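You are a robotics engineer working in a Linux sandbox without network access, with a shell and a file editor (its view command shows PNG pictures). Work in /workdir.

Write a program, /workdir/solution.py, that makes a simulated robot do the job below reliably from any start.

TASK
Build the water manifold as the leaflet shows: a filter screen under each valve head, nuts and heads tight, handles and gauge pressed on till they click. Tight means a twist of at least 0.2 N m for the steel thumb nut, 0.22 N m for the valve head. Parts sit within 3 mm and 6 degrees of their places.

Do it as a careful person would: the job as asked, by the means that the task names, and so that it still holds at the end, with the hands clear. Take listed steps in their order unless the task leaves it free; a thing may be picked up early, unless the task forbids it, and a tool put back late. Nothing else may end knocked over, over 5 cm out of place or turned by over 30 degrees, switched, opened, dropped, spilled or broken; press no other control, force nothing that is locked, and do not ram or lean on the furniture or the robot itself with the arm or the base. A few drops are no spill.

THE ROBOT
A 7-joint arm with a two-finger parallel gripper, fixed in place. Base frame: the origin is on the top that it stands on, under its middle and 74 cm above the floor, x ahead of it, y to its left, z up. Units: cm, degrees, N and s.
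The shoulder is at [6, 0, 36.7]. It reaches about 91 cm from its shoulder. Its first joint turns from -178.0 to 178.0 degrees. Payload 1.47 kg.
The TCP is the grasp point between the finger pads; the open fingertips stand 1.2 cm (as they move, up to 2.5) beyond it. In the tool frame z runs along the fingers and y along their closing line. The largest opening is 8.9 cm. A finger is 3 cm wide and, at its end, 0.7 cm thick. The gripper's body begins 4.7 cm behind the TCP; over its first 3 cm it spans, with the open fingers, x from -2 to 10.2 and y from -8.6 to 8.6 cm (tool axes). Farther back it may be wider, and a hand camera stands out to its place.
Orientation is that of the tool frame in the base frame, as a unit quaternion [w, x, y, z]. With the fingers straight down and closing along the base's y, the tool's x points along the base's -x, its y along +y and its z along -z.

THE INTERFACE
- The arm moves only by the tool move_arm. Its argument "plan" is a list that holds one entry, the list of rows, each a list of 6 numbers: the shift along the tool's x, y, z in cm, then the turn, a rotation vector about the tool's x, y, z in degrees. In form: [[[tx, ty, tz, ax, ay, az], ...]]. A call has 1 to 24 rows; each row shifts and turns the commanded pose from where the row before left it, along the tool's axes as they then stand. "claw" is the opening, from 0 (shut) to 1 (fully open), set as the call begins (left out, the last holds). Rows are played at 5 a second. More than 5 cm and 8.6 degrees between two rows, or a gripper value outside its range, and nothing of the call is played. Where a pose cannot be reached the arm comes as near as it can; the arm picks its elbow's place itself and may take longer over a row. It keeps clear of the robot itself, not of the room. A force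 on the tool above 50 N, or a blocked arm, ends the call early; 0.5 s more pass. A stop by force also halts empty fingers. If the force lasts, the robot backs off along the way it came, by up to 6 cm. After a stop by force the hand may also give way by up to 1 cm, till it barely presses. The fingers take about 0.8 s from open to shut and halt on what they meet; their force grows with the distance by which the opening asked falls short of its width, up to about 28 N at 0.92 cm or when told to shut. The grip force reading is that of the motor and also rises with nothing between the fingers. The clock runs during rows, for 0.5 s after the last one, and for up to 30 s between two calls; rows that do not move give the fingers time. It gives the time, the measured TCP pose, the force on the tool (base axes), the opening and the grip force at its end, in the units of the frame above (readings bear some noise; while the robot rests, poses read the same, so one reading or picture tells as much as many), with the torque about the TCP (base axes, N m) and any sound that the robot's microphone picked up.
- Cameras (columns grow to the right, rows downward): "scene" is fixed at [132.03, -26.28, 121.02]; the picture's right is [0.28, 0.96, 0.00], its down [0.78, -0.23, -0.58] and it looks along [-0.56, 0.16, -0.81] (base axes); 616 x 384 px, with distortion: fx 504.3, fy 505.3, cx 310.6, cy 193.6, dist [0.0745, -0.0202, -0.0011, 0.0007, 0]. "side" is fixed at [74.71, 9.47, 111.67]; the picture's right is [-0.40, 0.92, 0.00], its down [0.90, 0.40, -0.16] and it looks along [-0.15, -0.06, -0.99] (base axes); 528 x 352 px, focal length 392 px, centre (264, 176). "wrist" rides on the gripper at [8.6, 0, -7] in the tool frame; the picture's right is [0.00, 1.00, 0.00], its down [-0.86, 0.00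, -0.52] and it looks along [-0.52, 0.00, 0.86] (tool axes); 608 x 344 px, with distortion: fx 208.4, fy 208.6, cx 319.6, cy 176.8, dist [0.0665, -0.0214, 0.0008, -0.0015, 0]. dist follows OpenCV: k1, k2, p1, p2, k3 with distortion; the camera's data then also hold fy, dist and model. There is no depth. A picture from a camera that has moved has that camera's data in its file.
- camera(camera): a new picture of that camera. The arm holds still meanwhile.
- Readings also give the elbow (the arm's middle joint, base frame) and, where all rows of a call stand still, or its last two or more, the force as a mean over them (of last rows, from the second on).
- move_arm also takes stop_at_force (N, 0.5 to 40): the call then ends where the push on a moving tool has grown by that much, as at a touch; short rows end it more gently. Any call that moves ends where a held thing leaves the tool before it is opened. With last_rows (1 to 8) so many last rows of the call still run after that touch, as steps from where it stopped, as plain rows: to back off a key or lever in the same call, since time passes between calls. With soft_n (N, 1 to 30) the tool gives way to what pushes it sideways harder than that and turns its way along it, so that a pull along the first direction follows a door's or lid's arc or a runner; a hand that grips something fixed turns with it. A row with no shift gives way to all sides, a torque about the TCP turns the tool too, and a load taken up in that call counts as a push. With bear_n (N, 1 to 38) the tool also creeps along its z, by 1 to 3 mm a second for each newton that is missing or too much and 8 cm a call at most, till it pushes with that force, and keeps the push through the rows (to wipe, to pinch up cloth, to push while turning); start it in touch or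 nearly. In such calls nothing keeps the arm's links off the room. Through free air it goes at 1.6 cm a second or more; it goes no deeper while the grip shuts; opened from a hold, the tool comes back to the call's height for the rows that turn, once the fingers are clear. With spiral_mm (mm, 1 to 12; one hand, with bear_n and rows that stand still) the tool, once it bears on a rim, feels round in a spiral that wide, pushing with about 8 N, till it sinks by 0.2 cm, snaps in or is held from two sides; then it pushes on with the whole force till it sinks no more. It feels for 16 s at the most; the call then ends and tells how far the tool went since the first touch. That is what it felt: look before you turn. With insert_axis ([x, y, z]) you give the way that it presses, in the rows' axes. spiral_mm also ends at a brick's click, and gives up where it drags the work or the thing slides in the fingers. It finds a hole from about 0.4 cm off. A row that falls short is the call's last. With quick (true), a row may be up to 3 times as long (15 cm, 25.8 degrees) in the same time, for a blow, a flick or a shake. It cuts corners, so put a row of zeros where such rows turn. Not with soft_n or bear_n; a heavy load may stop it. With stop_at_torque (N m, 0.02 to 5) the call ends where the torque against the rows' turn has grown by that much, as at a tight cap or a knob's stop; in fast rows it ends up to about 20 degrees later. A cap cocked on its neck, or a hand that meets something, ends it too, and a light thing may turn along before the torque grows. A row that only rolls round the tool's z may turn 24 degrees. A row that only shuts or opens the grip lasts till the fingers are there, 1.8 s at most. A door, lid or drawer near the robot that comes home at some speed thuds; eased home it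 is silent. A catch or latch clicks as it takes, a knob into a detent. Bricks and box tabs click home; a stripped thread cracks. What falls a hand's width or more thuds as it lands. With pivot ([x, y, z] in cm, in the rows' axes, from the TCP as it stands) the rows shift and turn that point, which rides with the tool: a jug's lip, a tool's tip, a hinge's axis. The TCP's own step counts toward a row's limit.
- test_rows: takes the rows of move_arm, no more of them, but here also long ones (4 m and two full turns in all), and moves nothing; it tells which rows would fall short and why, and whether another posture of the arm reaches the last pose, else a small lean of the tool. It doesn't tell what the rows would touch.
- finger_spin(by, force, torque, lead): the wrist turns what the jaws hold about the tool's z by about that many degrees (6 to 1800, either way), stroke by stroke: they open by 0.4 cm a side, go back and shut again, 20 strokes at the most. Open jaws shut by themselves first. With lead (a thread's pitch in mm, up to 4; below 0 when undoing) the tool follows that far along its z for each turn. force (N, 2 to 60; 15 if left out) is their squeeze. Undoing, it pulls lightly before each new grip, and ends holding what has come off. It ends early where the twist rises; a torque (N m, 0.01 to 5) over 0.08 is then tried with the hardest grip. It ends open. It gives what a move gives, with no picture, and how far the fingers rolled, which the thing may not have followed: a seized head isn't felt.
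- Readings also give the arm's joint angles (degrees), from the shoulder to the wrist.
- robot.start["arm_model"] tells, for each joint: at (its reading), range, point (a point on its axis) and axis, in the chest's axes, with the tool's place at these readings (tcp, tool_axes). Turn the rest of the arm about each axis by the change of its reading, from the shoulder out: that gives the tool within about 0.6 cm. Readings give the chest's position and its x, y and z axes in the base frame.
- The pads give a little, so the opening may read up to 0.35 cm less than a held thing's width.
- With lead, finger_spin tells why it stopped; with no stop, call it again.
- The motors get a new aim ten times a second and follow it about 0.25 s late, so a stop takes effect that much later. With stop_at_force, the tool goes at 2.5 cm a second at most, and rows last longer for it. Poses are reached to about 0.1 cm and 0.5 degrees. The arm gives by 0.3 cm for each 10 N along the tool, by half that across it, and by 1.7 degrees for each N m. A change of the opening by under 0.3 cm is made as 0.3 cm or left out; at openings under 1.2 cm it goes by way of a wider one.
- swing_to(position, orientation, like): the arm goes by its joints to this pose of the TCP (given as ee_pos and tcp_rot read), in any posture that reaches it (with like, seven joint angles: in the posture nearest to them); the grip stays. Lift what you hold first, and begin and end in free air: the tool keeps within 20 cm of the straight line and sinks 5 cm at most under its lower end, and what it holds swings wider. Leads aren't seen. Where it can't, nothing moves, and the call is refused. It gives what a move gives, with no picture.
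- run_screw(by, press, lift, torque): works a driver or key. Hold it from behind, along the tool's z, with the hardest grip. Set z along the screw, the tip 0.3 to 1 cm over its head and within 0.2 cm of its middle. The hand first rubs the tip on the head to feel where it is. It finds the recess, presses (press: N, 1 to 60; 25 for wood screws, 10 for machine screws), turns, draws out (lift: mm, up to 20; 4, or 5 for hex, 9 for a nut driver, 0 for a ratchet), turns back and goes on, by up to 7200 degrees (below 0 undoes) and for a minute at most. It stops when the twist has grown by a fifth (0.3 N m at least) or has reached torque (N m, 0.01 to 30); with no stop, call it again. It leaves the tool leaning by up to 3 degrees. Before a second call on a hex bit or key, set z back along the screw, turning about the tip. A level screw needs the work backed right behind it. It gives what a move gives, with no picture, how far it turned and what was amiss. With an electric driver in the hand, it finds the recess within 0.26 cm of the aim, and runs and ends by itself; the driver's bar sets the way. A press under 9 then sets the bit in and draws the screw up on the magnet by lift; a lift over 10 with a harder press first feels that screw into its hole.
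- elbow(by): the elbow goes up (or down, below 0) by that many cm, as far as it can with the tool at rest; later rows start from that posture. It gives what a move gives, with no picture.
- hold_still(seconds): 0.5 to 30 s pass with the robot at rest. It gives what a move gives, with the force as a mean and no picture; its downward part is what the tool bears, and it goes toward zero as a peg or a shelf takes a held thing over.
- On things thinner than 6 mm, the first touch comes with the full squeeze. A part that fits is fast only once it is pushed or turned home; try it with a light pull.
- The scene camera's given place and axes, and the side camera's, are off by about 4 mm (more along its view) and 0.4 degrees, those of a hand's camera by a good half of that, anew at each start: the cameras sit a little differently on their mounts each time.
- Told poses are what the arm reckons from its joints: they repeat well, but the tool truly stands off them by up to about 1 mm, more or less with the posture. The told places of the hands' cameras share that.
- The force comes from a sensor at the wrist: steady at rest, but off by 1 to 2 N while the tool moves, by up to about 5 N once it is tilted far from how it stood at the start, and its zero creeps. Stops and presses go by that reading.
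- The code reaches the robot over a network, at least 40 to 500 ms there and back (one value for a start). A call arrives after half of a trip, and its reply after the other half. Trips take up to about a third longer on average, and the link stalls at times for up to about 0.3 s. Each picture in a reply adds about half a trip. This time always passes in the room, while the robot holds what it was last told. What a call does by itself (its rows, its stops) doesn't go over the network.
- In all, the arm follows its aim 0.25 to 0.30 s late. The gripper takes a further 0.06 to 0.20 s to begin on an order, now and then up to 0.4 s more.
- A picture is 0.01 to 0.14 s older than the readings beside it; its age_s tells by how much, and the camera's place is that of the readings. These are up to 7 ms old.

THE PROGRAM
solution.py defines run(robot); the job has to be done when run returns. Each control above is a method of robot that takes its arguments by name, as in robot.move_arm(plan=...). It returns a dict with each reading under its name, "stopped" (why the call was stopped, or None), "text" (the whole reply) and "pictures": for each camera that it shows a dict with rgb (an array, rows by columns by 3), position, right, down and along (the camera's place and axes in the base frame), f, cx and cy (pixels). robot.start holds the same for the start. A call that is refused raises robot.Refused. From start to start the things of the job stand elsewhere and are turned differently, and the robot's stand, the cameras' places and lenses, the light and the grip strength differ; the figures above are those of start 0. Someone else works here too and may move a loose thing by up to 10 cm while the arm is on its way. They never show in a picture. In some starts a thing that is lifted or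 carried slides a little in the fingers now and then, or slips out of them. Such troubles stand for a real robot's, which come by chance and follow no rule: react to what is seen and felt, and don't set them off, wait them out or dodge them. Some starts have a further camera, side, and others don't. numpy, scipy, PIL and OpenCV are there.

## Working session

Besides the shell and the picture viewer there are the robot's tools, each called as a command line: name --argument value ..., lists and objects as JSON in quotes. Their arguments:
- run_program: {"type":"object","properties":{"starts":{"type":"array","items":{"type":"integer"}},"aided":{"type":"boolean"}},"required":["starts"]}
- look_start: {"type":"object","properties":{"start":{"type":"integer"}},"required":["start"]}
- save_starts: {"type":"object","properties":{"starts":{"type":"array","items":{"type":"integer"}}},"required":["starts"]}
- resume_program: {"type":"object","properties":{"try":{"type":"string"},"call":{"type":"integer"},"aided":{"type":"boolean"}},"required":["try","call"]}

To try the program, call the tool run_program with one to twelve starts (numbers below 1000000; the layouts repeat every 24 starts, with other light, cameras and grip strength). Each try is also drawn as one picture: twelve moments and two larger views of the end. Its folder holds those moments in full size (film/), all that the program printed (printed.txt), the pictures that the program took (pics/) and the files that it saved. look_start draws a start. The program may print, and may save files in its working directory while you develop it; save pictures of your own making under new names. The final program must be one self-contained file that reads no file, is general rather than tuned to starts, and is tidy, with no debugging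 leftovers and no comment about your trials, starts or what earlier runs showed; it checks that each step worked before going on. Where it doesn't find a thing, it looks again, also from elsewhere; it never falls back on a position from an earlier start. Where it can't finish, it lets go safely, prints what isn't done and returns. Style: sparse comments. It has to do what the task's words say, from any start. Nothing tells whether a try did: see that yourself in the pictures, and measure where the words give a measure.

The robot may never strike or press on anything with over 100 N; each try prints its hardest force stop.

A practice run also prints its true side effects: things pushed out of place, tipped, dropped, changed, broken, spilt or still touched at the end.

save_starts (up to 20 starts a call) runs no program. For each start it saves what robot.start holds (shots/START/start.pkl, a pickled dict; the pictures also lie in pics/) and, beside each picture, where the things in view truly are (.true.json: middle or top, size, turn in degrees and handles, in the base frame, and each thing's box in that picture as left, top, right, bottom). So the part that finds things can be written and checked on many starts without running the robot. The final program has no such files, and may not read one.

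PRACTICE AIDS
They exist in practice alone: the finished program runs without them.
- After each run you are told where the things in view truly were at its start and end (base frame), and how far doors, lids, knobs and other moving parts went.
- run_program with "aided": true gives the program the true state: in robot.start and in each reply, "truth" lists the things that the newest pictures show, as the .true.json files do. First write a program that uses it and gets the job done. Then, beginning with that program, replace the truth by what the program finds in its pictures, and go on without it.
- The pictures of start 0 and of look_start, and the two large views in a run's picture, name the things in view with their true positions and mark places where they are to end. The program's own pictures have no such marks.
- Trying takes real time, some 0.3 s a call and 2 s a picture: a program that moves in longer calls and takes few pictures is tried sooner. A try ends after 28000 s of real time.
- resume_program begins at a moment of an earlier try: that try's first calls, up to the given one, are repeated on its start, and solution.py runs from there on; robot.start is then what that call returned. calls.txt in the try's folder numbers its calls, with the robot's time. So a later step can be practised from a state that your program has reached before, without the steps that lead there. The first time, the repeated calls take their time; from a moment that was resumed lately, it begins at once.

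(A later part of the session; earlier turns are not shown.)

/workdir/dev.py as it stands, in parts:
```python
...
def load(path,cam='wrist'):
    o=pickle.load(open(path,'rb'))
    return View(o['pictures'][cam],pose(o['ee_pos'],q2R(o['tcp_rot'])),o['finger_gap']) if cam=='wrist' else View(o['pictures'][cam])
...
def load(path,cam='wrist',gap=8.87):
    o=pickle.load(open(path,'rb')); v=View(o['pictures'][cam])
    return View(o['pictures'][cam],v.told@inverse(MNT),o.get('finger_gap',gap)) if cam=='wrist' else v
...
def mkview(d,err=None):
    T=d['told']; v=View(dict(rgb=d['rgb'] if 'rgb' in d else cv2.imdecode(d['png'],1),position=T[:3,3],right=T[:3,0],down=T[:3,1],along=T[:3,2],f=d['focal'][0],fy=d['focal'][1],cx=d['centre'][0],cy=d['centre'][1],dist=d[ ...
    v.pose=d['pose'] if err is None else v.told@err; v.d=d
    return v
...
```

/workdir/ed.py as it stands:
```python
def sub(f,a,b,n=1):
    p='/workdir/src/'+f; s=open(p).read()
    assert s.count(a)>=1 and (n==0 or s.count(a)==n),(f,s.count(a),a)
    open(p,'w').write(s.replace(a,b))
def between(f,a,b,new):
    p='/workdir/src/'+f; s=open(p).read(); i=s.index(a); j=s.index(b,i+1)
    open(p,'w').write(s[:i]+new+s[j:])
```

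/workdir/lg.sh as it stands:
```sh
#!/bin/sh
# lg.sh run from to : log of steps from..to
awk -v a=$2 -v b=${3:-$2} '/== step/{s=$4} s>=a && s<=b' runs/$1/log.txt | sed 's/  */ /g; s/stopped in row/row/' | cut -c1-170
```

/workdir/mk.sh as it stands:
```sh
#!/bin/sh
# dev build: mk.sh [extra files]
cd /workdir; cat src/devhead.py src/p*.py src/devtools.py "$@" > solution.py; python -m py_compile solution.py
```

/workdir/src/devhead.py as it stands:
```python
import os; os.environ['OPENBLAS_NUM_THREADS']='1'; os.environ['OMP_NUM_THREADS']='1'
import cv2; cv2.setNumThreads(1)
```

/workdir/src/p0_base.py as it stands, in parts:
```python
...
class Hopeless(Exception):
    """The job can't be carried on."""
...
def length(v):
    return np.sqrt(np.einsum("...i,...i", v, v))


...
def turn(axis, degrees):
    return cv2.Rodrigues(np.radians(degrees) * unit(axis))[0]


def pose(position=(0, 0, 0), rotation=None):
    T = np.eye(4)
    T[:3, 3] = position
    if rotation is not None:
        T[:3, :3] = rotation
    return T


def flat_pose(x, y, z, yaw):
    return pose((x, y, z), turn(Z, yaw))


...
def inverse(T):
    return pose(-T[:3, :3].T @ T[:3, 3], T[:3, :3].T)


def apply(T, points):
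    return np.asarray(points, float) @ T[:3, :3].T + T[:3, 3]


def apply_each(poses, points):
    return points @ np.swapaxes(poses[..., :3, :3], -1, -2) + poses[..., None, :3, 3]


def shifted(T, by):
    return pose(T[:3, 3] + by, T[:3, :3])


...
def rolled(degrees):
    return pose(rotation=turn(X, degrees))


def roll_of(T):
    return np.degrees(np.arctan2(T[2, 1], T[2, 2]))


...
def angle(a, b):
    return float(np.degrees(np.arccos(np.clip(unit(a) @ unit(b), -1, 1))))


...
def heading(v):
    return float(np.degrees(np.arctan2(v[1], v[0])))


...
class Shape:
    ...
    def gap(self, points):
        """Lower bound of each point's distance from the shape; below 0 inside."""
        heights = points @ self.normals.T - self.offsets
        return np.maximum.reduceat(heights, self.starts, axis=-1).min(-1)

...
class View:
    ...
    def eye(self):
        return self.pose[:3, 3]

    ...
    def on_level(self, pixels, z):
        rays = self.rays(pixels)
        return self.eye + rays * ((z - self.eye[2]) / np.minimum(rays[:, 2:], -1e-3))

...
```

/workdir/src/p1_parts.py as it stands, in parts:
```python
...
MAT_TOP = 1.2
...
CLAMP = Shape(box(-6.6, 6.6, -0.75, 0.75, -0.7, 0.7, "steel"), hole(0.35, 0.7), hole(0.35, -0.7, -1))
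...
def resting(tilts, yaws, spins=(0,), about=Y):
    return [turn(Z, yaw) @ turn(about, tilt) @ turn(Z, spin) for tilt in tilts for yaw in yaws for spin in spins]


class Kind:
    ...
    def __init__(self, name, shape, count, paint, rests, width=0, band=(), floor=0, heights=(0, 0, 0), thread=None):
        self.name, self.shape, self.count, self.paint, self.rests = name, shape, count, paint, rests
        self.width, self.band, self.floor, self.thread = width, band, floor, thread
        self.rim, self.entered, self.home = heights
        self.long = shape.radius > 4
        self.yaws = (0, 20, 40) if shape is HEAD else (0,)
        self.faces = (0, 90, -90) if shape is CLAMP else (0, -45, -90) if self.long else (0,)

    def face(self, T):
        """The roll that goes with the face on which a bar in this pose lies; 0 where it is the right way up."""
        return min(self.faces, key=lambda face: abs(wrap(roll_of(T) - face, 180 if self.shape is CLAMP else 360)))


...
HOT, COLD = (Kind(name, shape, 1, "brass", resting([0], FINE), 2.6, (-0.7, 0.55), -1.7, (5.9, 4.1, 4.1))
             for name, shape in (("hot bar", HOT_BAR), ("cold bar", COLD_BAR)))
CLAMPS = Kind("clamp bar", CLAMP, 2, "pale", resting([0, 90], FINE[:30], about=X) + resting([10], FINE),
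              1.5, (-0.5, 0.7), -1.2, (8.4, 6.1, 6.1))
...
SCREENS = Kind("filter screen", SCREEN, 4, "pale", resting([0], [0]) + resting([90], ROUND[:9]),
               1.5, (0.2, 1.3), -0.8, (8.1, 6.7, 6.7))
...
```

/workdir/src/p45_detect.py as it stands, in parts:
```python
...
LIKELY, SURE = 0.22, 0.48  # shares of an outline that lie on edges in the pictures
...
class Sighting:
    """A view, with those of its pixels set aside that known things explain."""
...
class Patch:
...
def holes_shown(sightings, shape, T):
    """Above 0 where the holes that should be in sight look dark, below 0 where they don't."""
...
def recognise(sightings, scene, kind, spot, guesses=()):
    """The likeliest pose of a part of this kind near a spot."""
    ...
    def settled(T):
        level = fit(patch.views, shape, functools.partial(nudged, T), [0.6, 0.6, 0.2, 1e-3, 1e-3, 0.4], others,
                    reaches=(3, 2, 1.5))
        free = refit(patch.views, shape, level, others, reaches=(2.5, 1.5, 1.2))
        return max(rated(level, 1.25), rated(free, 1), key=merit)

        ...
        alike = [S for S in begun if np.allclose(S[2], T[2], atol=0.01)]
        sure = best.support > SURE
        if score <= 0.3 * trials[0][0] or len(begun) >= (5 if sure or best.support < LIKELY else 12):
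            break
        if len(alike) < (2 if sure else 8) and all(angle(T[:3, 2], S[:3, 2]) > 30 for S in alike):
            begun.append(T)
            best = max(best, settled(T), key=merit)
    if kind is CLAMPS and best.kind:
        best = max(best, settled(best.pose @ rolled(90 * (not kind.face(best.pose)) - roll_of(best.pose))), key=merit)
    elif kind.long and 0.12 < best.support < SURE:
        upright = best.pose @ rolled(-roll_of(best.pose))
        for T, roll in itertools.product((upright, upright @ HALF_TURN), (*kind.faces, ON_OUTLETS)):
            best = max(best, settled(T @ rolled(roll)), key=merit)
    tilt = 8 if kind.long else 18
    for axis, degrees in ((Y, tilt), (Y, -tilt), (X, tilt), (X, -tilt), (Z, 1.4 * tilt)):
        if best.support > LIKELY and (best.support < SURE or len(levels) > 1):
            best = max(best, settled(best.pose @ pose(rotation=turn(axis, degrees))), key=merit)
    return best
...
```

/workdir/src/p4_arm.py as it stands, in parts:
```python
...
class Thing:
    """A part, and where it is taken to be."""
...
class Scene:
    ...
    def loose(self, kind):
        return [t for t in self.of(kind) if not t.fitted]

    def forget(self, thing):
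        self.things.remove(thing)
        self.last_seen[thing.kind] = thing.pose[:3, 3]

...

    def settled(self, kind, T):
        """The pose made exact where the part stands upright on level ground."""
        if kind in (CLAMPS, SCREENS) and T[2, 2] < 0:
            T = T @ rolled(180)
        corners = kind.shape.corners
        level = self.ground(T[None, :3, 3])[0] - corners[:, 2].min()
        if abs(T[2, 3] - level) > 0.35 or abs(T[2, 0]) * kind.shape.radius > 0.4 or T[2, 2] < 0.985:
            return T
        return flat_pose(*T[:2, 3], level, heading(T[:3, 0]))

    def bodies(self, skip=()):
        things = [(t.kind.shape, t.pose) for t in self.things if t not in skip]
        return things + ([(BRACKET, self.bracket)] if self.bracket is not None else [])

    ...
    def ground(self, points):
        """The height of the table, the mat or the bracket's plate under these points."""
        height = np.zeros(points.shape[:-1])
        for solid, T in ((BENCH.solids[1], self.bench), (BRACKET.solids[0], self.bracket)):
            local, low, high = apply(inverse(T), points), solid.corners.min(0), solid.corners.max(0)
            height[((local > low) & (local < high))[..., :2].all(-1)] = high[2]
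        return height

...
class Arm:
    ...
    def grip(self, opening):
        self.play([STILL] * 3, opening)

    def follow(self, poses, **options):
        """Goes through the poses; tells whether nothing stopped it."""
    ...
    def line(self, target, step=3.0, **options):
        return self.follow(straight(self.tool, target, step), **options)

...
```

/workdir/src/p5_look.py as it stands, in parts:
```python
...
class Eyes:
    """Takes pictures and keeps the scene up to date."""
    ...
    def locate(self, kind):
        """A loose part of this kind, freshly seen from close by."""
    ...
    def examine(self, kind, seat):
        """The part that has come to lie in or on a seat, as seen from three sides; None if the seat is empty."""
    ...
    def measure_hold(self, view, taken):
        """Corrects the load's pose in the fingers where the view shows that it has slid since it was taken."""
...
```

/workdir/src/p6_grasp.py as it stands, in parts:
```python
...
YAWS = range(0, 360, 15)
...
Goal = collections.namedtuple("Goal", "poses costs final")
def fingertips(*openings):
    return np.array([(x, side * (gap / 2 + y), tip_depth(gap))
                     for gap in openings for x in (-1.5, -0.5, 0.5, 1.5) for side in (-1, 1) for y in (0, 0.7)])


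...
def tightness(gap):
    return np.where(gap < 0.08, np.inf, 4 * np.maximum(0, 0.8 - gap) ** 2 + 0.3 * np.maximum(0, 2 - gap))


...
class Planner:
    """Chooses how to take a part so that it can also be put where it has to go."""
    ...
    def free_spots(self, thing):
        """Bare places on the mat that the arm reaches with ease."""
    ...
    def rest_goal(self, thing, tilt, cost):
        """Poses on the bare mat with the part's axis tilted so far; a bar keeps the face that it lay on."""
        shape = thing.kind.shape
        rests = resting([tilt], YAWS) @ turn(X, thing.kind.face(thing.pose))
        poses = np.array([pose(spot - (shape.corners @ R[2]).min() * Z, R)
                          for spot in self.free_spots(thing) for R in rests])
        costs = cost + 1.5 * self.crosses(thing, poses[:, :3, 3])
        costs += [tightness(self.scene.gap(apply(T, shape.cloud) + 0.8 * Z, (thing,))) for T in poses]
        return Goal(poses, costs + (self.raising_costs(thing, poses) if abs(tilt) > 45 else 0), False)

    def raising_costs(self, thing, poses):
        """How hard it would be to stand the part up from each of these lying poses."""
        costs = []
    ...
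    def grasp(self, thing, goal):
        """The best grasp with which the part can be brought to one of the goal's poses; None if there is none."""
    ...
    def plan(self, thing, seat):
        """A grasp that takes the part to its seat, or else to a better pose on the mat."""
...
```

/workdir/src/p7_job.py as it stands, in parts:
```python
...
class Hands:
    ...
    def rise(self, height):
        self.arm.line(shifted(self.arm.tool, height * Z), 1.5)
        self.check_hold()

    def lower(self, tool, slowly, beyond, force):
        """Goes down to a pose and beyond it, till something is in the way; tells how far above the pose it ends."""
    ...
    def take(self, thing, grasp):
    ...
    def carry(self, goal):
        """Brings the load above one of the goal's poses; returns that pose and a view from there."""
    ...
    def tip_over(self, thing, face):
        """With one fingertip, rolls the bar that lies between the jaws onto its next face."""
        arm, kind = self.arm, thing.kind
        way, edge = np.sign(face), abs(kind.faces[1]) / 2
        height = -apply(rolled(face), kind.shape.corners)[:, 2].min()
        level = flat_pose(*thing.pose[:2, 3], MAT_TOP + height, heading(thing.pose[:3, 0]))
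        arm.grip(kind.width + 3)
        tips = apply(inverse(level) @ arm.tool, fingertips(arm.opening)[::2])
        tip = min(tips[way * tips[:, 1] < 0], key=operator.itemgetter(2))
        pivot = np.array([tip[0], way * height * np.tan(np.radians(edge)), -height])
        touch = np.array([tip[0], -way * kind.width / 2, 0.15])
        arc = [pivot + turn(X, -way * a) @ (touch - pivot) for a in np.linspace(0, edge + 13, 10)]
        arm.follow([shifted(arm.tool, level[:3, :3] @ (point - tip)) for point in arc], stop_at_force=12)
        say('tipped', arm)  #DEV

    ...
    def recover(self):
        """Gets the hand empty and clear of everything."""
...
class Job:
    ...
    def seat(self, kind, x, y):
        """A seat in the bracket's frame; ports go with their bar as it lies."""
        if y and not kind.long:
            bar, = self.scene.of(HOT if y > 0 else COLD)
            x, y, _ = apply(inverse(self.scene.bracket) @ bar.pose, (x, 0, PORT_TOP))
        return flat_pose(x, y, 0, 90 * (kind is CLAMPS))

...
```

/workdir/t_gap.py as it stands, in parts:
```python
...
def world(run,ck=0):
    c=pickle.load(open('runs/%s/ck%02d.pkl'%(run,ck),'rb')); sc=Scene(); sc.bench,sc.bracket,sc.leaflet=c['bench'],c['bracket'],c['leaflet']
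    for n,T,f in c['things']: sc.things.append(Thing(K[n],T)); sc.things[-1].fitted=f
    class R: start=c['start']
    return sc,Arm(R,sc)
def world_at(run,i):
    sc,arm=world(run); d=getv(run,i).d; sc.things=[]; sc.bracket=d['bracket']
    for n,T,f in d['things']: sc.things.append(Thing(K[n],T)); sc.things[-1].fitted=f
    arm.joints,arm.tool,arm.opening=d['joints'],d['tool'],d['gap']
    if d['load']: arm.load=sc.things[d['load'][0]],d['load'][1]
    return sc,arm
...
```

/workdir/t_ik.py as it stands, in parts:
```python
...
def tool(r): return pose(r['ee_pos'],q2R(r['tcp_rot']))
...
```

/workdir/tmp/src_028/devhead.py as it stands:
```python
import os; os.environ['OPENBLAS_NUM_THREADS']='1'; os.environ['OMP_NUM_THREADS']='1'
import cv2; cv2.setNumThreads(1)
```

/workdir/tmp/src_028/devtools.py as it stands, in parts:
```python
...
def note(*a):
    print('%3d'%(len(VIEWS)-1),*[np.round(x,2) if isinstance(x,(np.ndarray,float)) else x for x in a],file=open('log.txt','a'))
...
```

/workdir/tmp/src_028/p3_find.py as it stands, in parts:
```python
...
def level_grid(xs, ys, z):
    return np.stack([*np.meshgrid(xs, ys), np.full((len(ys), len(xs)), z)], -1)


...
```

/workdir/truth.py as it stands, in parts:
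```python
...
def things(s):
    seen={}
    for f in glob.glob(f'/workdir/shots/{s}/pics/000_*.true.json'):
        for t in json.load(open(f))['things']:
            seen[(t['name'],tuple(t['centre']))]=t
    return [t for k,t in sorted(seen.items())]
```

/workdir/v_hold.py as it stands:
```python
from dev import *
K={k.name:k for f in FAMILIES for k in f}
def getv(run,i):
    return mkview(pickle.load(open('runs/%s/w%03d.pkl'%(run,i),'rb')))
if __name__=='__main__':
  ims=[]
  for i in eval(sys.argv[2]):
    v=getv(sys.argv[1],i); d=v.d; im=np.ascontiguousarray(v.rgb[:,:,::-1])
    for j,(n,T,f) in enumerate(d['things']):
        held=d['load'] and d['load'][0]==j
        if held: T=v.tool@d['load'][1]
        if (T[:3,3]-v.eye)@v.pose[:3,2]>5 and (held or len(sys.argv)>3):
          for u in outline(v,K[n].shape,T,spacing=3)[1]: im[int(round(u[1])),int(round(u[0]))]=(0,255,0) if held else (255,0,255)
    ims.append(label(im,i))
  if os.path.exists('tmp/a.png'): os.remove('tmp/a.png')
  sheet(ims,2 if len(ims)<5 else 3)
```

```bash
cd /workdir && cat > tmp/s.py <<'EOF'
from t_gap import *
import time
np.set_printoptions(precision=2)
def vs(v,T):
    t=min(v.d['truth'],key=lambda t:length(t['centre']-T[:3,3])); return t['name'],(t['centre']-T[:3,3]).round(2),t['tilt'],round(angle(T[:3,2],Z)),round(roll_of(T))
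for run,ids,kind in (('027_start57',(91,92),COLD),('027_start57',(50,51),COLD),('027_start57',(97,98),CLAMPS),('028_start48',(34,35),CLAMPS),('028_start48',(31,32),CLAMPS),('028_start48',(19,20),COLD)):
    sc,arm=world_at(run,ids[-1]); views=[getv(run,i) for i in ids]
    c=views[0].on_level(np.array([[320.,177]]),2)[0]
    th=min(sc.loose(kind),key=lambda t:length(t.pose[:3,3]-c)); sc.things.remove(th); p=th.pose[:3,3]
    t0=time.time()
    m=recognise([Sighting(v,sc) for v in views],sc,kind,np.r_[p[:2],sc.ground(p[None])],[th.pose])
    print(run,ids,round(m.merit,2),round(m.support,2),vs(views[0],m.pose),kind.face(m.pose),round(time.time()-t0,1))
run='028_start59'; sc,arm=world_at(run,69); eyes=Eyes(None,arm,sc); eyes.clarity=.6
it=iter([getv(run,i) for i in (69,70,71)]); eyes.look_at=lambda *a:[next(it)]
import dev
dev.note=lambda *a:print(*a); dev.versus=lambda T,*a:vs(getv(run,71),T)
eyes.examine(SCREENS,flat_pose(5.5,-4.4,0,0))
EOF
PYTHONPATH=. python tmp/s.py; head -30 t_hold.py
```

```text
from v_hold import *
np.set_printoptions(suppress=True,linewidth=200)
rows=collections.defaultdict(list)
for run in sorted(glob.glob('runs/'+sys.argv[1]+'*')):
    run=run[5:]; prev=None
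    for i in range(len(glob.glob('runs/%s/w*.pkl'%run))):
        d=pickle.load(open('runs/%s/w%03d.pkl'%(run,i),'rb'))
        if not d['load']: prev=None; continue
        if prev is None: prev=d['load'][1]; k=0
        k+=1
        if k>2: continue
        v=mkview(d); hold=prev; tool=v.told@inverse(CAMERA_MOUNT); name=d['things'][d['load'][0]][0]; shape=K[name].shape
        def slid(s): return lambda x: tool@nudged(hold,np.array([x[0]+s[0],0,x[1]+s[1],0,x[2]+s[2],0]))
        starts=[(0,0,0)]+[(x,z,0) for x in(-.5,0,.5) for z in(-.5,0,.5) if x or z]+[(0,0,a) for a in(-.2,-.1,.1,.2)]
        fits=[fit([v],shape,slid(s),[.4,.4,.15]) for s in starts]
        e0=edge_support(v,shape,tool@hold); n=len(e0)
        S=[(lambda e:e.sum()/max(len(e),n))(edge_support(v,shape,T)) for T in fits]; b=int(np.argmax(S))
        tw=lambda T:(twist_between(hold,inverse(tool)@T)[[0,2,4]]*(1,1,57.3))
        t=min(d['truth'],key=lambda t:length(t['centre']-(tool@hold)[:3,3])) if d['truth'] else None
        e=(t['centre']-apply(tool@hold,(0,-.53,.57) if name in('hot bar','cold bar') else (0,0,0)))@tool[:3,:3] if t else np.full(3,9)
        rows[name].append(np.r_[tw(fits[0]),e0.mean(),S[0]-e0.mean(),S[b]-S[0]])
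        if S[b]>e0.mean()+.08: print(run[4:],i,name,'%.2f %.2f %.2f'%(e0.mean(),S[0],S[b]),tw(fits[0]).round(2),tw(fits[b]).round(2),*((e.round(2),t['tilt'],round(angle((tool@hold)[:3,2],Z))) if length(e)<2 else ()))
for n,r in rows.items(): print(n,len(r),np.median(r,0).round(2),np.std(r,0).round(2))Traceback (most recent call last):
  File "/workdir/tmp/s.py", line 1, in <module>
    from t_gap import *
  File "/workdir/t_gap.py", line 1, in <module>
    from v_hold import *
  File "/workdir/v_hold.py", line 1, in <module>
    from dev import *
  File "/workdir/dev.py", line 1, in <module>
    exec(open("/workdir/src/devhead.py").read())
    ~~~~^^^^^^^^^^^^^^^^^^^^^^^^^^^^^^^^^^^^^^^^
  File "<string>", line 2, in <module>
ModuleNotFoundError: No module named 'cv2'
```

```bash
cd /workdir && printf '#!/bin/sh\ncd /workdir; PYTHONPATH=/workdir:$PYTHONPATH python "$@"\n' > py.sh && chmod +x py.sh && ./py.sh tmp/s.py
```

```text
027_start57 (91, 92) 9.02 0.59 ('cold water bar', array([ 0.79, -0.29,  0.14]), 38, 37, 36) 0 3.3
027_start57 (50, 51) 9.37 0.54 ('cold water bar', array([ 0.49, -0.31,  0.58]), 11, 11, 2) 0 2.4
027_start57 (97, 98) 6.07 0.81 ('clamp bar', array([ 0.03, -0.14, -0.43]), 0, 102, 102) -90 0.6
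028_start48 (34, 35) 10.38 0.75 ('clamp bar', array([ 0.06,  0.05, -0.03]), 0, 4, 4) 0 0.6
028_start48 (31, 32) 8.58 0.64 ('clamp bar', array([-0.02, -0.04,  0.03]), 0, 0, 0) 0 0.6
028_start48 (19, 20) 13.31 0.55 ('cold water bar', array([0.44, 0.37, 0.64]), 0, 0, 0) 0 0.9
   align [ 0.02  0.   -0.01] 0.5756904886426073
   examine filter screen 3 0.6069314154111004 [-0.09 -0.38  7.48] 27.706809854155175 ('filter screen', array([-0.06, -0.13,  0.02]), 29, 28, -5)
```

```bash
cd /workdir && python v_hold.py 027_start57 "[97,98]" 1
```

```text
(no output)
```

View /workdir/tmp/a.png

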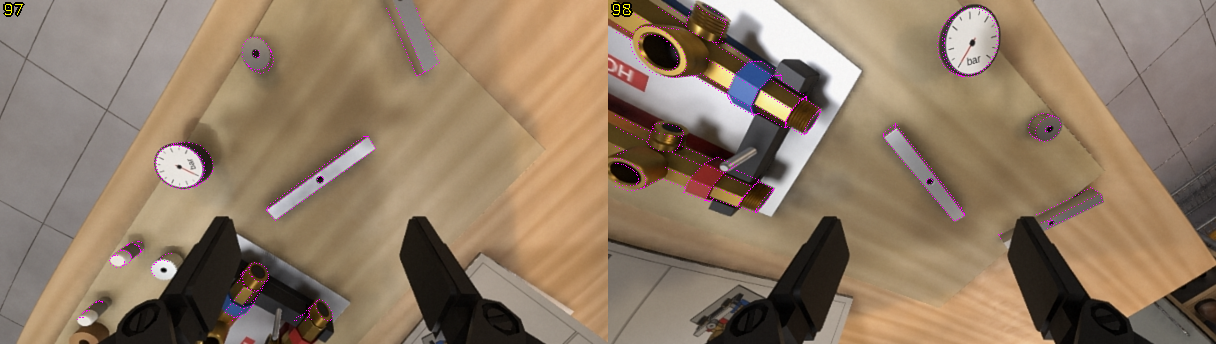

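```bash
cd /workdir && cat > tmp/e.py <<'EOF'
from ed import *
f='p45_detect.py'
sub(f,"""        best = max(best, settled(best.pose @ rolled(90 * (not kind.face(best.pose)) - roll_of(best.pose))), key=merit)
""","""        other = settled(best.pose @ rolled(90 * (not kind.face(best.pose)) - roll_of(best.pose)))
        best = max(best, other, key=lambda m: m.merit * np.exp(4 * holes_shown(patch.sightings, shape, m.pose)))
""")
EOF
./py.sh tmp/e.py && ./py.sh tmp/s.py | head -6
cat > f3.py <<'EOF'
DONE=set()
def _drop(job,kind,seat,roll,h):
    th=job.eyes.locate(kind); H=job.hands; arm=job.arm
    g=job.planner.grasp(th,job.planner.rest_goal(th,0,0)); H.take(th,g)
    if h is None:
        T=H.carry(g.goal)[0]; H.lower(T@inverse(arm.load[1]),.6,.4,3)
        th.pose=arm.tool@arm.load[1]; arm.load=None; arm.grip(kind.width+1.4)
        H.tip_over(th,roll); H.rise(5)
    else:
        T=H.carry(g.goal)[0]; C=arm.tool@arm.load[1]
        arm.line(shifted(C,h*Z)@rolled(roll)@inverse(arm.load[1]))
        th.pose=arm.tool@arm.load[1]; arm.load=None; arm.grip(8); H.rise(4); job.scene.forget(th)
    note('FAULT',kind.name,roll,h)
def probe(job,kind,seat):
    k=(kind.name,round(seat[0,3]))
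    if k in DONE or not kind.long: 
        if not kind.long: raise Hopeless('enough')
        return
    DONE.add(k)
    try:
        if kind is HOT: _drop(job,kind,seat,-45,-3)
        if kind is COLD: _drop(job,kind,seat,-50,1)
        if kind is CLAMPS: _drop(job,kind,seat,90 if k[1]>0 else -50,None if k[1]>0 else 2)
    except Trouble as e: note('injection trouble',str(e)); job.hands.recover()
EOF
./mk.sh f3.py
```

```text
027_start57 (91, 92) 9.02 0.59 ('cold water bar', array([ 0.79, -0.29,  0.14]), 38, 37, 36) 0 3.5
027_start57 (50, 51) 9.37 0.54 ('cold water bar', array([ 0.49, -0.31,  0.58]), 11, 11, 2) 0 2.4
027_start57 (97, 98) 5.04 0.54 ('clamp bar', array([-0.01, -0.04, -0.19]), 0, 2, 0) 0 0.6
028_start48 (34, 35) 10.38 0.75 ('clamp bar', array([ 0.06,  0.05, -0.03]), 0, 4, 4) 0 0.6
028_start48 (31, 32) 8.58 0.64 ('clamp bar', array([-0.02, -0.04,  0.03]), 0, 0, 0) 0 0.6
028_start48 (19, 20) 13.31 0.55 ('cold water bar', array([0.44, 0.37, 0.64]), 0, 0, 0) 0 0.9
```

run_program --starts '[72,81]' --aided true

```text
start 72: the program ran to its end; ended at 601 s after 243 calls; force stops 0; side effects: none; picture: runs/029_start72/film.png
truly, at the start (base frame, cm): manifold bracket middle [51.0, -10.1, 4.5], turned 135.0 degrees; hot water bar middle [64.4, -37.9, 3.4], turned 135.0 degrees; cold water bar middle [70.1, -32.3, 3.4], turned 135.0 degrees; clamp bar middle [78.7, -30.5, 1.9], turned -135.0 degrees; clamp bar middle [81.7, -24.4, 1.9], turned 62.0 degrees; filter screen middle [68.4, -5.2, 2.5], turned 107.0 degrees; filter screen middle [33.1, -10.2, 2.5], turned 77.0 degrees; filter screen middle [40.6, 23.6, 2.5], turned -116.0 degrees; filter screen middle [28.2, 23.0, 2.5], turned -136.0 degrees; steel thumb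 nut middle [73.0, -9.8, 2.1], turned -165.0 degrees; steel thumb nut middle [66.4, -1.0, 2.1], turned -151.0 degrees; valve head middle [44.0, 15.5, 2.8], turned -11.0 degrees; valve head middle [40.6, 8.7, 2.8], turned 6.0 degrees; valve head middle [37.0, 19.1, 2.8], turned 30.0 degrees; valve head middle [23.6, 27.6, 1.4], turned -138.0 degrees; red valve handle middle [33.9, -1.4, 2.1], turned -55.0 degrees
truly, at the end (base frame, cm): manifold bracket middle [51.0, -10.1, 4.5], turned 135.0 degrees; hot water bar middle [47.8, -13.1, 4.7], turned 135.0 degrees; cold water bar middle [54.1, -6.9, 4.7], turned 135.0 degrees; clamp bar middle [57.9, -17.8, 6.1], turned 135.0 degrees; clamp bar middle [43.4, -3.1, 6.1], turned -45.0 degrees; filter screen middle [68.4, -5.1, 2.5], turned 107.0 degrees; filter screen middle [33.1, -10.2, 2.5], turned 77.0 degrees; filter screen middle [40.6, 23.6, 2.5], turned -116.0 degrees; filter screen middle [28.2, 23.0, 2.5], turned -136.0 degrees; steel thumb nut middle [73.0, -9.8, 2.1], turned -165.0 degrees; steel thumb nut middle [66.4, -1.0, 2.1], turned -151.0 degrees; valve head middle [44.0, 15.5, 2.8], turned -11.0 degrees; valve head middle [40.6, 8.7, 2.8], turned 6.0 degrees; valve head middle [37.0, 19.1, 2.8], turned 30.0 degrees; valve head middle [23.6, 27.6, 1.4], turned -138.0 degrees; red valve handle middle [33.9, -1.4, 2.1], turned -55.0 degrees
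Fitted: hot bar
Fitted: cold bar
Fitted: clamp bar
Fitted: clamp bar
Stopping: enough
Not done: thumb nut, thumb nut, filter screen, filter screen, filter screen, filter screen, valve head, valve head, valve head, valve head, red handle, red handle, blue handle, blue handle, gauge

start 81: the program ran to its end; ended at 510 s after 263 calls; force stops 0; side effects: none; picture: runs/029_start81/film.png
truly, at the start (base frame, cm): manifold bracket middle [33.1, -32.4, 4.5], turned 83.0 degrees; hot water bar middle [19.2, -70.5, 3.1], turned 90.0 degrees; cold water bar middle [27.7, -61.1, 3.4], turned 83.0 degrees; clamp bar middle [32.7, -56.6, 1.9], turned -9.0 degrees; clamp bar middle [36.9, -74.5, 1.9], turned -116.0 degrees; filter screen middle [48.0, -40.3, 2.5], turned 41.0 degrees; filter screen middle [48.5, -32.0, 2.5], turned -57.0 degrees; filter screen middle [52.1, -2.5, 2.5], turned -10.0 degrees; filter screen middle [37.8, 13.3, 1.3], turned 108.0 degrees; steel thumb nut middle [44.1, -40.3, 2.1], turned -9.0 degrees; steel thumb nut middle [45.3, -64.1, 2.1], turned -67.0 degrees; valve head middle [51.1, -15.6, 2.8], turned -8.0 degrees; valve head middle [51.5, -9.0, 2.8], turned 177.0 degrees; valve head middle [42.2, -2.0, 2.8], turned 59.0 degrees; valve head middle [35.4, 3.5, 2.8], turned 33.0 degrees; red valve handle middle [32.7, -7.6, 2.1], turned 63.0 degrees
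truly, at the end (base frame, cm): manifold bracket middle [33.1, -32.4, 4.5], turned 83.0 degrees; hot water bar middle [28.8, -31.9, 4.7], turned 83.0 degrees; cold water bar middle [37.6, -32.9, 4.7], turned 83.0 degrees; clamp bar middle [34.0, -22.1, 6.1], turned 83.0 degrees; clamp bar middle [31.4, -42.6, 6.1], turned -97.0 degrees; filter screen middle [48.0, -40.3, 2.5], turned 41.0 degrees; filter screen middle [48.5, -32.0, 2.5], turned -57.0 degrees; filter screen middle [52.1, -2.5, 2.5], turned -10.0 degrees; filter screen middle [37.8, 13.3, 1.3], turned 108.0 degrees; steel thumb nut middle [44.1, -40.3, 2.1], turned -9.0 degrees; steel thumb nut middle [45.3, -64.1, 2.1], turned -67.0 degrees; valve head middle [51.1, -15.6, 2.8], turned -8.0 degrees; valve head middle [51.5, -9.0, 2.8], turned 177.0 degrees; valve head middle [42.2, -2.0, 2.8], turned 59.0 degrees; valve head middle [35.4, 3.5, 2.8], turned 33.0 degrees; red valve handle middle [32.7, -7.6, 2.1], turned 63.0 degrees
Fitted: hot bar
Fitted: cold bar
Fitted: clamp bar
Trying again: the clamp bar can't be gripped where it lies
Trying again: the clamp bar can't be gripped where it lies
Trying again: the clamp bar can't be gripped where it lies
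Trying again: the clamp bar can't be gripped where it lies
Trying again: the clamp bar can't be gripped where it lies
Fitted: clamp bar
Stopping: enough
Not done: thumb nut, thumb nut, filter screen, filter screen, filter screen, filter screen, valve head, valve head, valve head, valve head, red handle, red handle, blue handle, blue handle, gauge
```

```bash
cd /workdir; for r in 72 81; do grep -E "FAULT|inspect|plan|tipped|TROUBLE|search|injection" runs/029_start$r/log.txt | sed 's/  */ /g' | cut -c1-120; echo; done
```

```text
 14 inspect hot bar 2 13.46 0.59 hot bar er bar [0.46 0.4 0.63] tilt 0/0
 17 FAULT hot bar -45 -3
 17 search hot bar 0
 22 inspect hot bar 2 16.08 0.61 hot bar er bar [0.25 0.48 0.63] tilt 0/0
 22 plan 0.49 final tilt 0.0 open 5.0 at [-17.54 9.04 2.8 ] 0.0
 28 inspect cold bar 2 11.67 0.54 cold bar er bar [0.45 0.38 0.6 ] tilt 0/0
 31 FAULT cold bar -50 1
 31 search cold bar 0
 36 inspect cold bar 2 2.04 0.53 cold bar er bar [ 0.1 0.1 -0.73] tilt 129/95
 36 plan 6.2 90.0 tilt 5.22 open 5.0 at [-21.31 5.82 3.73] 95.22
 39 tipped t 272.9 B [-17.6 -2.04 5.95] F [0.0, -0.4, 0.5] gap 5.64 
 41 inspect cold bar 2 0 0 None None
 43 inspect cold bar 2 0.73 0.46 cold bar er bar [ 0.41 -0.42 -0.47] tilt 180/90
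 43 plan 5.94 90.0 tilt 0.13 open 5.0 at [-18.24 0.52 3.87] 90.0
 46 tipped t 335.0 B [-18.39 5.72 5.91] F [0.0, -0.7, 0.6] gap 5.64 
 48 inspect cold bar 2 3.25 0.52 cold bar er bar [-0.06 -0.57 0.59] tilt 91/90
 48 plan 6.25 90.0 tilt 0.95 open 5.0 at [-15.87 6.38 2.91] 90.0
 51 tipped t 377.4 B [-15.81 2.61 5.89] F [-0.3, -0.9, 0.7] gap 5.64 
 53 inspect cold bar 2 8.51 0.53 cold bar er bar [0.02 0.01 0.81] tilt 46/45
 53 plan 9.88 45.0 tilt 8.06 open 5.0 at [-15.09 5.58 2.89] 45.01
 56 tipped t 418.1 B [-14.13 1.77 6.4 ] F [5.8, -8.3, -1.0] gap 5.57 
 58 inspect cold bar 2 8.67 0.56 cold bar er bar [-0.09 0.4 0.69] tilt 15/14
 58 plan 10.25 final tilt 14.42 open 5.0 at [-14.03 4.79 3.01] 14.42
 64 inspect clamp bar 2 7.35 0.63 clamp bar mp bar [ 0.04 0.05 -0.01] tilt 0/0
 65 injection trouble the clamp bar slipped out of the fingers
 67 inspect clamp bar 2 11.54 0.76 clamp bar mp bar [0.04 0.04 0.05] tilt 0/0
 67 plan 3.95 final tilt 30.0 open 3.9 at [-31.57 -12.27 1.92] 0.0
 73 inspect clamp bar 2 9.03 0.65 clamp bar mp bar [-0.03 -0.02 0.05] tilt 0/0
 74 injection trouble the clamp bar slipped out of the fingers
 74 search clamp bar 0
 79 inspect clamp bar 2 8.81 0.71 clamp bar mp bar [-0.02 -0.06 0. ] tilt 0/7
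 79 plan 3.45 final tilt 30.0 open 3.9 at [-33.97 -6.03 1.92] 0.0

 14 inspect hot bar 2 4.9 0.44 hot bar er bar [ 0.51 -0.04 0.63] tilt 2/2
 17 FAULT hot bar -45 -3
 17 search hot bar 0
 22 inspect hot bar 2 5.89 0.45 hot bar er bar [ 0.43 -0.07 0.64] tilt 0/0
 22 plan 0.73 final tilt 0.0 open 5.0 at [-24.87 8.66 2.8 ] 0.0
 28 inspect cold bar 2 6.96 0.44 cold bar er bar [ 0.45 -0.04 0.65] tilt 0/0
 31 FAULT cold bar -50 1
 31 search cold bar 0
 38 inspect cold bar 4 4.56 0.41 cold bar er bar [-0.02 0.01 0.85] tilt 45/45
 38 plan 5.46 45.0 tilt 0.01 open 5.0 at [-24.13 6.88 2.75] 45.0
 41 tipped t 255.0 B [-24.91 2.84 5.93] F [0.1, -0.2, -0.2] gap 5.64 
 45 inspect cold bar 4 5.14 0.42 cold bar er bar [0.4 0.17 0.63] tilt 0/0
 45 plan 0.3 final tilt 0.0 open 5.0 at [-23.09 5.32 2.8 ] 0.0
 51 inspect clamp bar 2 9.08 0.67 clamp bar mp bar [-0.03 -0.06 0.01] tilt 0/0
 54 tipped t 330.9 B [-25.49 0.48 5.32] F [0.3, -0.2, -0.4] gap 4.52 
 54 FAULT clamp bar 90 None
 56 inspect clamp bar 2 5.32 0.62 clamp bar mp bar [ 0.02 -0.02 -0.03] tilt 0/8
 56 plan 1.06 final tilt 0.0 open 3.9 at [-25.1 -2.26 1.92] 0.0
 62 inspect clamp bar 2 3.51 0.54 clamp bar mp bar [-0.01 -0.01 0.12] tilt 0/0
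 65 FAULT clamp bar -50 2
 65 search clamp bar 0
 70 inspect clamp bar 2 3.46 0.67 clamp bar mp bar [ 0.08 -0.03 0.02] tilt 90/103
 70 TROUBLE the clamp bar can't be gripped where it lies t 415.8 B [-21.11 1.98 14.69] F [0.0, 0.0, -0.5] gap 8.88 
 72 inspect clamp bar 2 4.19 0.65 clamp bar mp bar [ 0.06 -0.04 -0.07] tilt 90/77
 72 TROUBLE the clamp bar can't be gripped where it lies t 421.8 B [-21.05 2.23 14.71] F [0.2, 0.0, -0.6] gap 8.88 
 74 inspect clamp bar 2 3.85 0.64 clamp bar mp bar [ 0.07 -0.03 0.01] tilt 90/77
 74 TROUBLE the clamp bar can't be gripped where it lies t 427.8 B [-21.01 2.24 14.76] F [0.3, 0.0, -0.5] gap 8.88 
 76 inspect clamp bar 2 3.51 0.62 clamp bar mp bar [ 0.08 -0.04 0.01] tilt 90/77
 76 TROUBLE the clamp bar can't be gripped where it lies t 433.8 B [-20.99 2.25 14.66] F [-0.2, -0.1, -0.6] gap 8.88 
 78 inspect clamp bar 2 3.62 0.63 clamp bar mp bar [ 0.08 -0.02 0.03] tilt 90/77
 78 TROUBLE the clamp bar can't be gripped where it lies t 439.7 B [-21.13 2.22 14.67] F [0.0, -0.1, -0.5] gap 8.88 
 80 inspect clamp bar 2 3.51 0.63 clamp bar mp bar [ 0.1 -0.03 0.06] tilt 90/77
 80 plan 7.36 90.0 tilt 5.06 open 3.9 at [-24.18 3.48 1.94] 76.96
 83 tipped t 474.1 B [-24.52 0.65 5.03] F [0.1, 0.0, -0.6] gap 4.48 
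 85 inspect clamp bar 2 7.31 0.66 clamp bar mp bar [-0.07 -0.02 -0.08] tilt 0/5
 85 plan 0.99 final tilt 0.0 open 3.9 at [-24.75 -1. 1.92] 0.0
```

```bash
cd /workdir; cat > tmp/s.py <<'EOF'
from t_gap import *
np.set_printoptions(precision=2)
run='029_start81'
sc,arm=world_at(run,73); P=Planner(arm,sc); th,=sc.loose(CLAMPS); print(th.pose, roll_of(th.pose), CLAMPS.face(th.pose))
g=P.rest_goal(th,0,5); print(np.sort(g.costs)[:5], apply(inverse(sc.bracket),np.array(P.free_spots(th))))
o=P.best_grasp
def bg(thing,goal,costs,tools,holds):
    print(len(costs),np.sort(costs)[:5]); return o(thing,goal,costs,tools,holds)
P.best_grasp=bg
print(P.grasp(th,g) is None)
EOF
./py.sh tmp/s.py
```

```text
[[ -0.11  -0.22  -0.97  26.34]
 [  0.99  -0.03  -0.1  -55.86]
 [ -0.01  -0.97   0.23   2.07]
 [  0.     0.     0.     1.  ]] -76.96236720516582 90
[5.36 5.36 5.36 5.36 5.36] [[-26.5   5.    1.2]
 [-25.   -2.5   1.2]]
True
```

```bash
cd /workdir && cat > tmp/e.py <<'EOF'
from ed import *
f='p1_parts.py'
sub(f,"(0, 90, -90) if shape is CLAMP else (0, -45, -90) if self.long else (0,)","(0, -90) if shape is CLAMP else (0, -45, -90, -180, -230) if self.long else (0,)")
f='p4_arm.py'
between(f,"    def settled","    def bodies",'''    def settled(self, kind, T):
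        """The pose made exact where the part stands upright, or a bar lies on a face, on level ground."""
        if kind is SCREENS and T[2, 2] < 0 or kind is CLAMPS and T[2, 2] < T[2, 1]:
            T = T @ rolled(180)
        face = rolled(kind.face(T))
        level = self.ground(T[None, :3, 3])[0] - apply(face, kind.shape.corners)[:, 2].min()
        if (abs(T[2, 3] - level) > 0.35 or abs(T[2, 0]) * kind.shape.radius > 0.4
                or angle(T[2, :3], face[2, :3]) > (18 if kind is CLAMPS else 10)):
            return T
        return flat_pose(*T[:2, 3], level, heading(T[:3, 0])) @ face

''')
f='p45_detect.py'
sub(f,"    elif kind.long and 0.12 < best.support < SURE:","    elif kind.long and best.support > 0.12 and (best.support < SURE or abs(roll_of(best.pose)) > 10):")
f='p6_grasp.py'
sub(f,"""        shape = thing.kind.shape
        rests = resting([tilt], YAWS) @ turn(X, thing.kind.face(thing.pose))
""","""        shape, face = thing.kind.shape, thing.kind.face(thing.pose)
        rests = resting([tilt], YAWS) @ turn(X, face)
""")
sub(f,"""        costs += [tightness(self.scene.gap(apply(T, shape.cloud) + 0.8 * Z, (thing,))) for T in poses]
""","""        costs += [tightness(self.scene.gap(apply(T, shape.cloud) + 0.8 * Z, (thing,))) for T in poses]
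        if face:
            ahead = apply_each(poses @ rolled(-face), level_grid(np.linspace(-1, 1, 9) * shape.radius, (-3, -5, -7), 0))
            costs += [4 * (self.scene.gap(points, (thing,)) < 0.6) for points in ahead]
""")
f='p7_job.py'
between(f,"        way, edge = np.sign","        arm.follow([shifted(arm.tool, level",'''        edge = -kind.faces[1] / 2
        height = -apply(rolled(face), kind.shape.corners)[:, 2].min()
        level = flat_pose(*thing.pose[:2, 3], MAT_TOP + height, heading(thing.pose[:3, 0]))
        arm.grip(kind.width + 3)
        tips = apply(inverse(level) @ arm.tool, fingertips(arm.opening)[::2])
        tip = min(tips[tips[:, 1] > 0], key=operator.itemgetter(2))
        pivot = np.array([tip[0], -height * np.tan(np.radians(edge)), -height])
        touch = np.array([tip[0], kind.width / 2, 0.15])
        arc = [pivot + turn(X, a) @ (touch - pivot) for a in np.linspace(0, edge + 16, 10)]
''')
EOF
./py.sh tmp/e.py; grep -n "def apply_each" -A4 src/p0_base.py; cat > tmp/s.py <<'EOF'
from t_gap import *
import time
np.set_printoptions(precision=2)
run='029_start81'
sc,arm=world_at(run,73); P=Planner(arm,sc); th,=sc.loose(CLAMPS); th.pose=sc.settled(CLAMPS,th.pose); print(roll_of(th.pose), CLAMPS.face(th.pose))
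print(P.plan(th,sc.bracket).cost)
def vs(v,T):
    t=min(v.d['truth'],key=lambda t:length(t['centre']-T[:3,3])); return t['name'],(t['centre']-T[:3,3]).round(2),t['tilt'],round(angle(T[:3,2],Z)),round(roll_of(T))
for run,ids,kind in [('029_start72',(i-1,i),COLD) for i in (36,41,43,48,53,58)]:
    sc,arm=world_at(run,ids[-1]); views=[getv(run,i) for i in ids]
    th,=sc.loose(kind); sc.things.remove(th); p=th.pose[:3,3]
    t0=time.time()
    m=recognise([Sighting(v,sc) for v in views],sc,kind,np.r_[p[:2],sc.ground(p[None])],[th.pose])
    print(run,ids,round(m.merit,2),round(m.support,2),m.kind and (vs(views[0],m.pose),kind.face(m.pose)),round(time.time()-t0,1))
EOF
./py.sh tmp/s.py
```

```text
72:def apply_each(poses, points):
73-    return points @ np.swapaxes(poses[..., :3, :3], -1, -2) + poses[..., None, :3, 3]
74-
75-
76-def shifted(T, by):
-90.0 -90Traceback (most recent call last):
  File "/workdir/tmp/s.py", line 6, in <module>
    print(P.plan(th,sc.bracket).cost)
          ~~~~~~^^^^^^^^^^^^^^^
  File "/workdir/src/p6_grasp.py", line 216, in plan
    other = self.grasp(thing, self.rest_goal(thing, tilt, cost))
                              ~~~~~~~~~~~~~~^^^^^^^^^^^^^^^^^^^
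  File "/workdir/src/p6_grasp.py", line 152, in rest_goal
    ahead = apply_each(poses @ rolled(-face), level_grid(np.linspace(-1, 1, 9) * shape.radius, (-3, -5, -7), 0))
  File "/workdir/src/p0_base.py", line 73, in apply_each
    return points @ np.swapaxes(poses[..., :3, :3], -1, -2) + poses[..., None, :3, 3]
           ~~~~~~~^~~~~~~~~~~~~~~~~~~~~~~~~~~~~~~~~~~~~~~~~
ValueError: operands could not be broadcast together with remapped shapes [original->remapped]: (3,9,3)->(3,newaxis,newaxis) (48,3,3)->(48,newaxis,newaxis)  and requested shape (9,3)
```

```bash
cd /workdir && cat > tmp/e.py <<'EOF'
from ed import *
f='p6_grasp.py'
between(f,"            ahead = apply_each","        return Goal(poses, costs + (self.rais",'''            ahead = level_grid(np.linspace(-1, 1, 9) * shape.radius, (-3, -5, -7), 0)
            costs += [4 * (self.scene.gap(apply(T @ rolled(-face), ahead), (thing,)) < 0.6) for T in poses]
''')
EOF
./py.sh tmp/e.py; ./py.sh tmp/s.py
```

```text
-90.0 -90
5.694025376883092
029_start72 (35, 36) 6.41 0.61 (('cold water bar', array([ 0.11,  0.1 , -0.72]), 129, 130, 130), -230) 2.5
029_start72 (40, 41) 0 0 None 1.0
029_start72 (42, 43) 4.62 0.55 (('cold water bar', array([ 0.41, -0.42, -0.48]), 180, 180, -180), -180) 3.9
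029_start72 (47, 48) 3.25 0.52 (('cold water bar', array([-0.06, -0.57,  0.59]), 91, 90, -90), -90) 3.9
029_start72 (52, 53) 8.51 0.53 (('cold water bar', array([0.02, 0.01, 0.81]), 46, 45, -45), -45) 3.8
029_start72 (57, 58) 8.67 0.56 (('cold water bar', array([-0.09,  0.4 ,  0.69]), 15, 14, -14), 0) 3.7
```

```bash
cd /workdir && cat > t_hold2.py <<'EOF'
from t_gap import *
import dev
np.set_printoptions(precision=2)
dev.note=lambda *a:None; dev.versus=lambda *a:''
n=0
for run in sorted(glob.glob('runs/'+sys.argv[1]+'*'))[int(sys.argv[2])::2]:
    run=run[5:]; prev=None; sc,arm=world(run); eyes=Eyes(None,arm,sc)
    for i in range(len(glob.glob('runs/%s/w*.pkl'%run))):
        d=pickle.load(open('runs/%s/w%03d.pkl'%(run,i),'rb'))
        if not d['load']: prev=None; continue
        name=d['things'][d['load'][0]][0]
        if prev is None: prev=d['load'][1]; arm.load=Thing(K[name],np.eye(4)),prev; k=0
        k+=1; n+=1
        arm.tool=d['tool']; before=arm.load[1]; eyes.measure_hold(mkview(d),prev); hold=arm.load[1]
        t=min(d['truth'],key=lambda t:length(t['centre']-(arm.tool@hold)[:3,3])) if d['truth'] else None
        err=lambda h:((t['centre']-apply(arm.tool@h,(0,-.53,.57) if name in('hot bar','cold bar') else (0,0,0)))@arm.tool[:3,:3])[::2] if t else np.full(2,9)
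        if length(err(prev))<2 and k>1 and (length(err(hold))>.22): print(run[4:],i,k,name,'nominal',err(prev),'now',err(hold),t['tilt'],round(angle((arm.tool@hold)[:3,2],Z)))
print(n)
EOF
(./py.sh t_hold2.py 028 0 > tmp/o0 & ./py.sh t_hold2.py 028 1 > tmp/o1; wait); cat tmp/o0 tmp/o1
```

```text
start54 103 2 valve head nominal [ 0.07 -0.07] now [ 0.16 -0.26] 0 4
start58 136 3 valve head nominal [-1.34 -0.07] now [-1.34 -0.07] 12 0
start58 137 4 valve head nominal [-1.33 -0.05] now [-1.33 -0.05] 76 88
302
302
```

```bash
cd /workdir && ./lg.sh 028_start58 12 12 | cut -c1-150 | head -34
```

```text
128 == step 12 valve head (5.5, -4.4) call 381 t 1229.8 wall 2108 cpu 207 mem 236 things 20
132 inspect valve head 4 0.4 0.4 valve head e head [ 0. -0.1 0.14] tilt 90/90
132 plan 11.43 12.0 tilt 22.5 open 6.0 at [ 40.87 -17.05 2.66] 90.0
133 recheck [ 0.02 -0.05 0. ] 0.38 e head [-0.02 -0.05 0.14] tilt 90/90
133 lower -0.0 [-0.02 0.05] t 1260.2 B [ 41.01 -17.13 4.54] F [0.2, 0.4, 0.2] gap 5.95 
133 shut t 1261.9 B [ 41.01 -17.14 4.56] F [0.3, 0.5, 0.3] gap 3.59 
133 lifted t 1263.6 B [ 41.02 -17.13 9.58] F [0.3, 0.5, -1.1] gap 3.59 
134 hold False slip [-0.04 -0.04] -0.16 sup 0.41 0.0 px 1.12 true e head [-0.01 0.02 -0.12] tilt 90/90
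134 carried t 1267.3 B [ 28.98 -11.16 9.05] F [0.2, 0.2, -1.1] gap 3.59 
135 hold False slip [-0.12 -0.02] -0.26 sup 0.38 0.03 px 1.95 true e head [-0.06 0.06 -0.11] tilt 12/12
135 lower 0.8 [0.06 0.12] t 1270.6 B [ 29.05 -11.27 4.89] F [0.4, 0.1, 0.9] gap 3.12 row 6: touch
135 lower 0.81 [-0.1 -0.06] t 1272.0 B [ 29.07 -11.03 4.9 ] F [0.4, 0.4, 0.3] gap 3.12 row 4: touch
135 TROUBLE something lies where the part was to be put down t 1272.0 B [ 29.07 -11.03 4.9 ] F [0.4, 0.4, 0.3] gap 3.12 row 4: touch
135 carried t 1277.3 B [ 36.88 -13.22 8.38] F [0.4, 0.3, -1.1] gap 3.12 
136 hold True slip [-0.07 -0.16] -2.08 sup 0.1 0.08 px 2.79 true e head [-1.34 -0. -0.07] tilt 12/0
136 lower 1.56 [-0.01 -0.07] t 1280.3 B [ 36.67 -13.14 4.94] F [-0.1, -0.3, 0.7] gap 3.12 row 4: touch
136 lower 1.56 [-0. -0.01] t 1281.5 B [ 36.7 -13.19 4.94] F [-0.1, -0.2, 0.3] gap 3.12 row 2: touch
136 carried t 1289.5 B [ 21.6 -12.69 9.48] F [0.0, 0.6, -1.1] gap 3.12 
137 hold False slip [ 0.09 -0.04] -2.59 sup 0.12 0.0 px 1.43 true e head [-1.27 0.02 0.11] tilt 76/90
137 lower 0.42 [ 0.06 -0.04] t 1293.2 B [ 21.46 -12.71 4.92] F [0.0, 0.0, 0.3] gap 3.12 row 8: touch
137 lower 0.41 [-0.02 -0.04] t 1294.8 B [ 21.52 -12.66 4.91] F [0.2, 0.0, 0.3] gap 3.12 row 5: touch
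137 released t 1296.5 B [ 21.54 -12.66 4.91] F [-0.2, 0.5, 0.1] gap 5.07 
141 inspect valve head 4 0.19 0.34 valve head e head [ 0.03 -0.07 0.07] tilt 90/90
141 plan 11.11 0.0 tilt 52.5 open 6.0 at [46.25 -1.69 1.53] 90.0
142 recheck [-0.05 -0.09 0. ] 0.41 e head [0.08 0.03 0.07] tilt 90/90
142 lower -0.05 [-0. -0.01] t 1326.6 B [46.08 -2.23 3.04] F [0.0, 0.4, 0.1] gap 6.03 
142 shut t 1328.4 B [46.08 -2.23 3.05] F [0.1, 0.3, 0.3] gap 3.59 
142 lifted t 1330.1 B [46.08 -2.18 8.07] F [0.0, 0.3, -1.2] gap 3.59 
143 hold False slip [-0.01 0.08] 3.19 sup 0.45 0.06 px 1.17 true e head [ 0. -0.09 -0.08] tilt 90/90
143 carried t 1337.9 B [37.72 5.56 9.36] F [0.3, 0.5, -1.4] gap 3.59 
144 hold False slip [-0.02 0.07] 2.87 sup 0.36 0.04 px 0.99 true e head [-0.01 0.03 -0.13] tilt 0/0
144 lower -0.12 [0.03 0.02] t 1342.2 B [37.71 5.55 4.21] F [0.2, 0.2, 0.0] gap 3.59 row 11: touch
144 released t 1343.9 B [37.71 5.55 4.2 ] F [0.2, 0.4, -0.3] gap 5.04 
148 inspect valve head 4 0.24 0.37 valve head e head [ 0.02 -0.03 0.23] tilt 0/0
```

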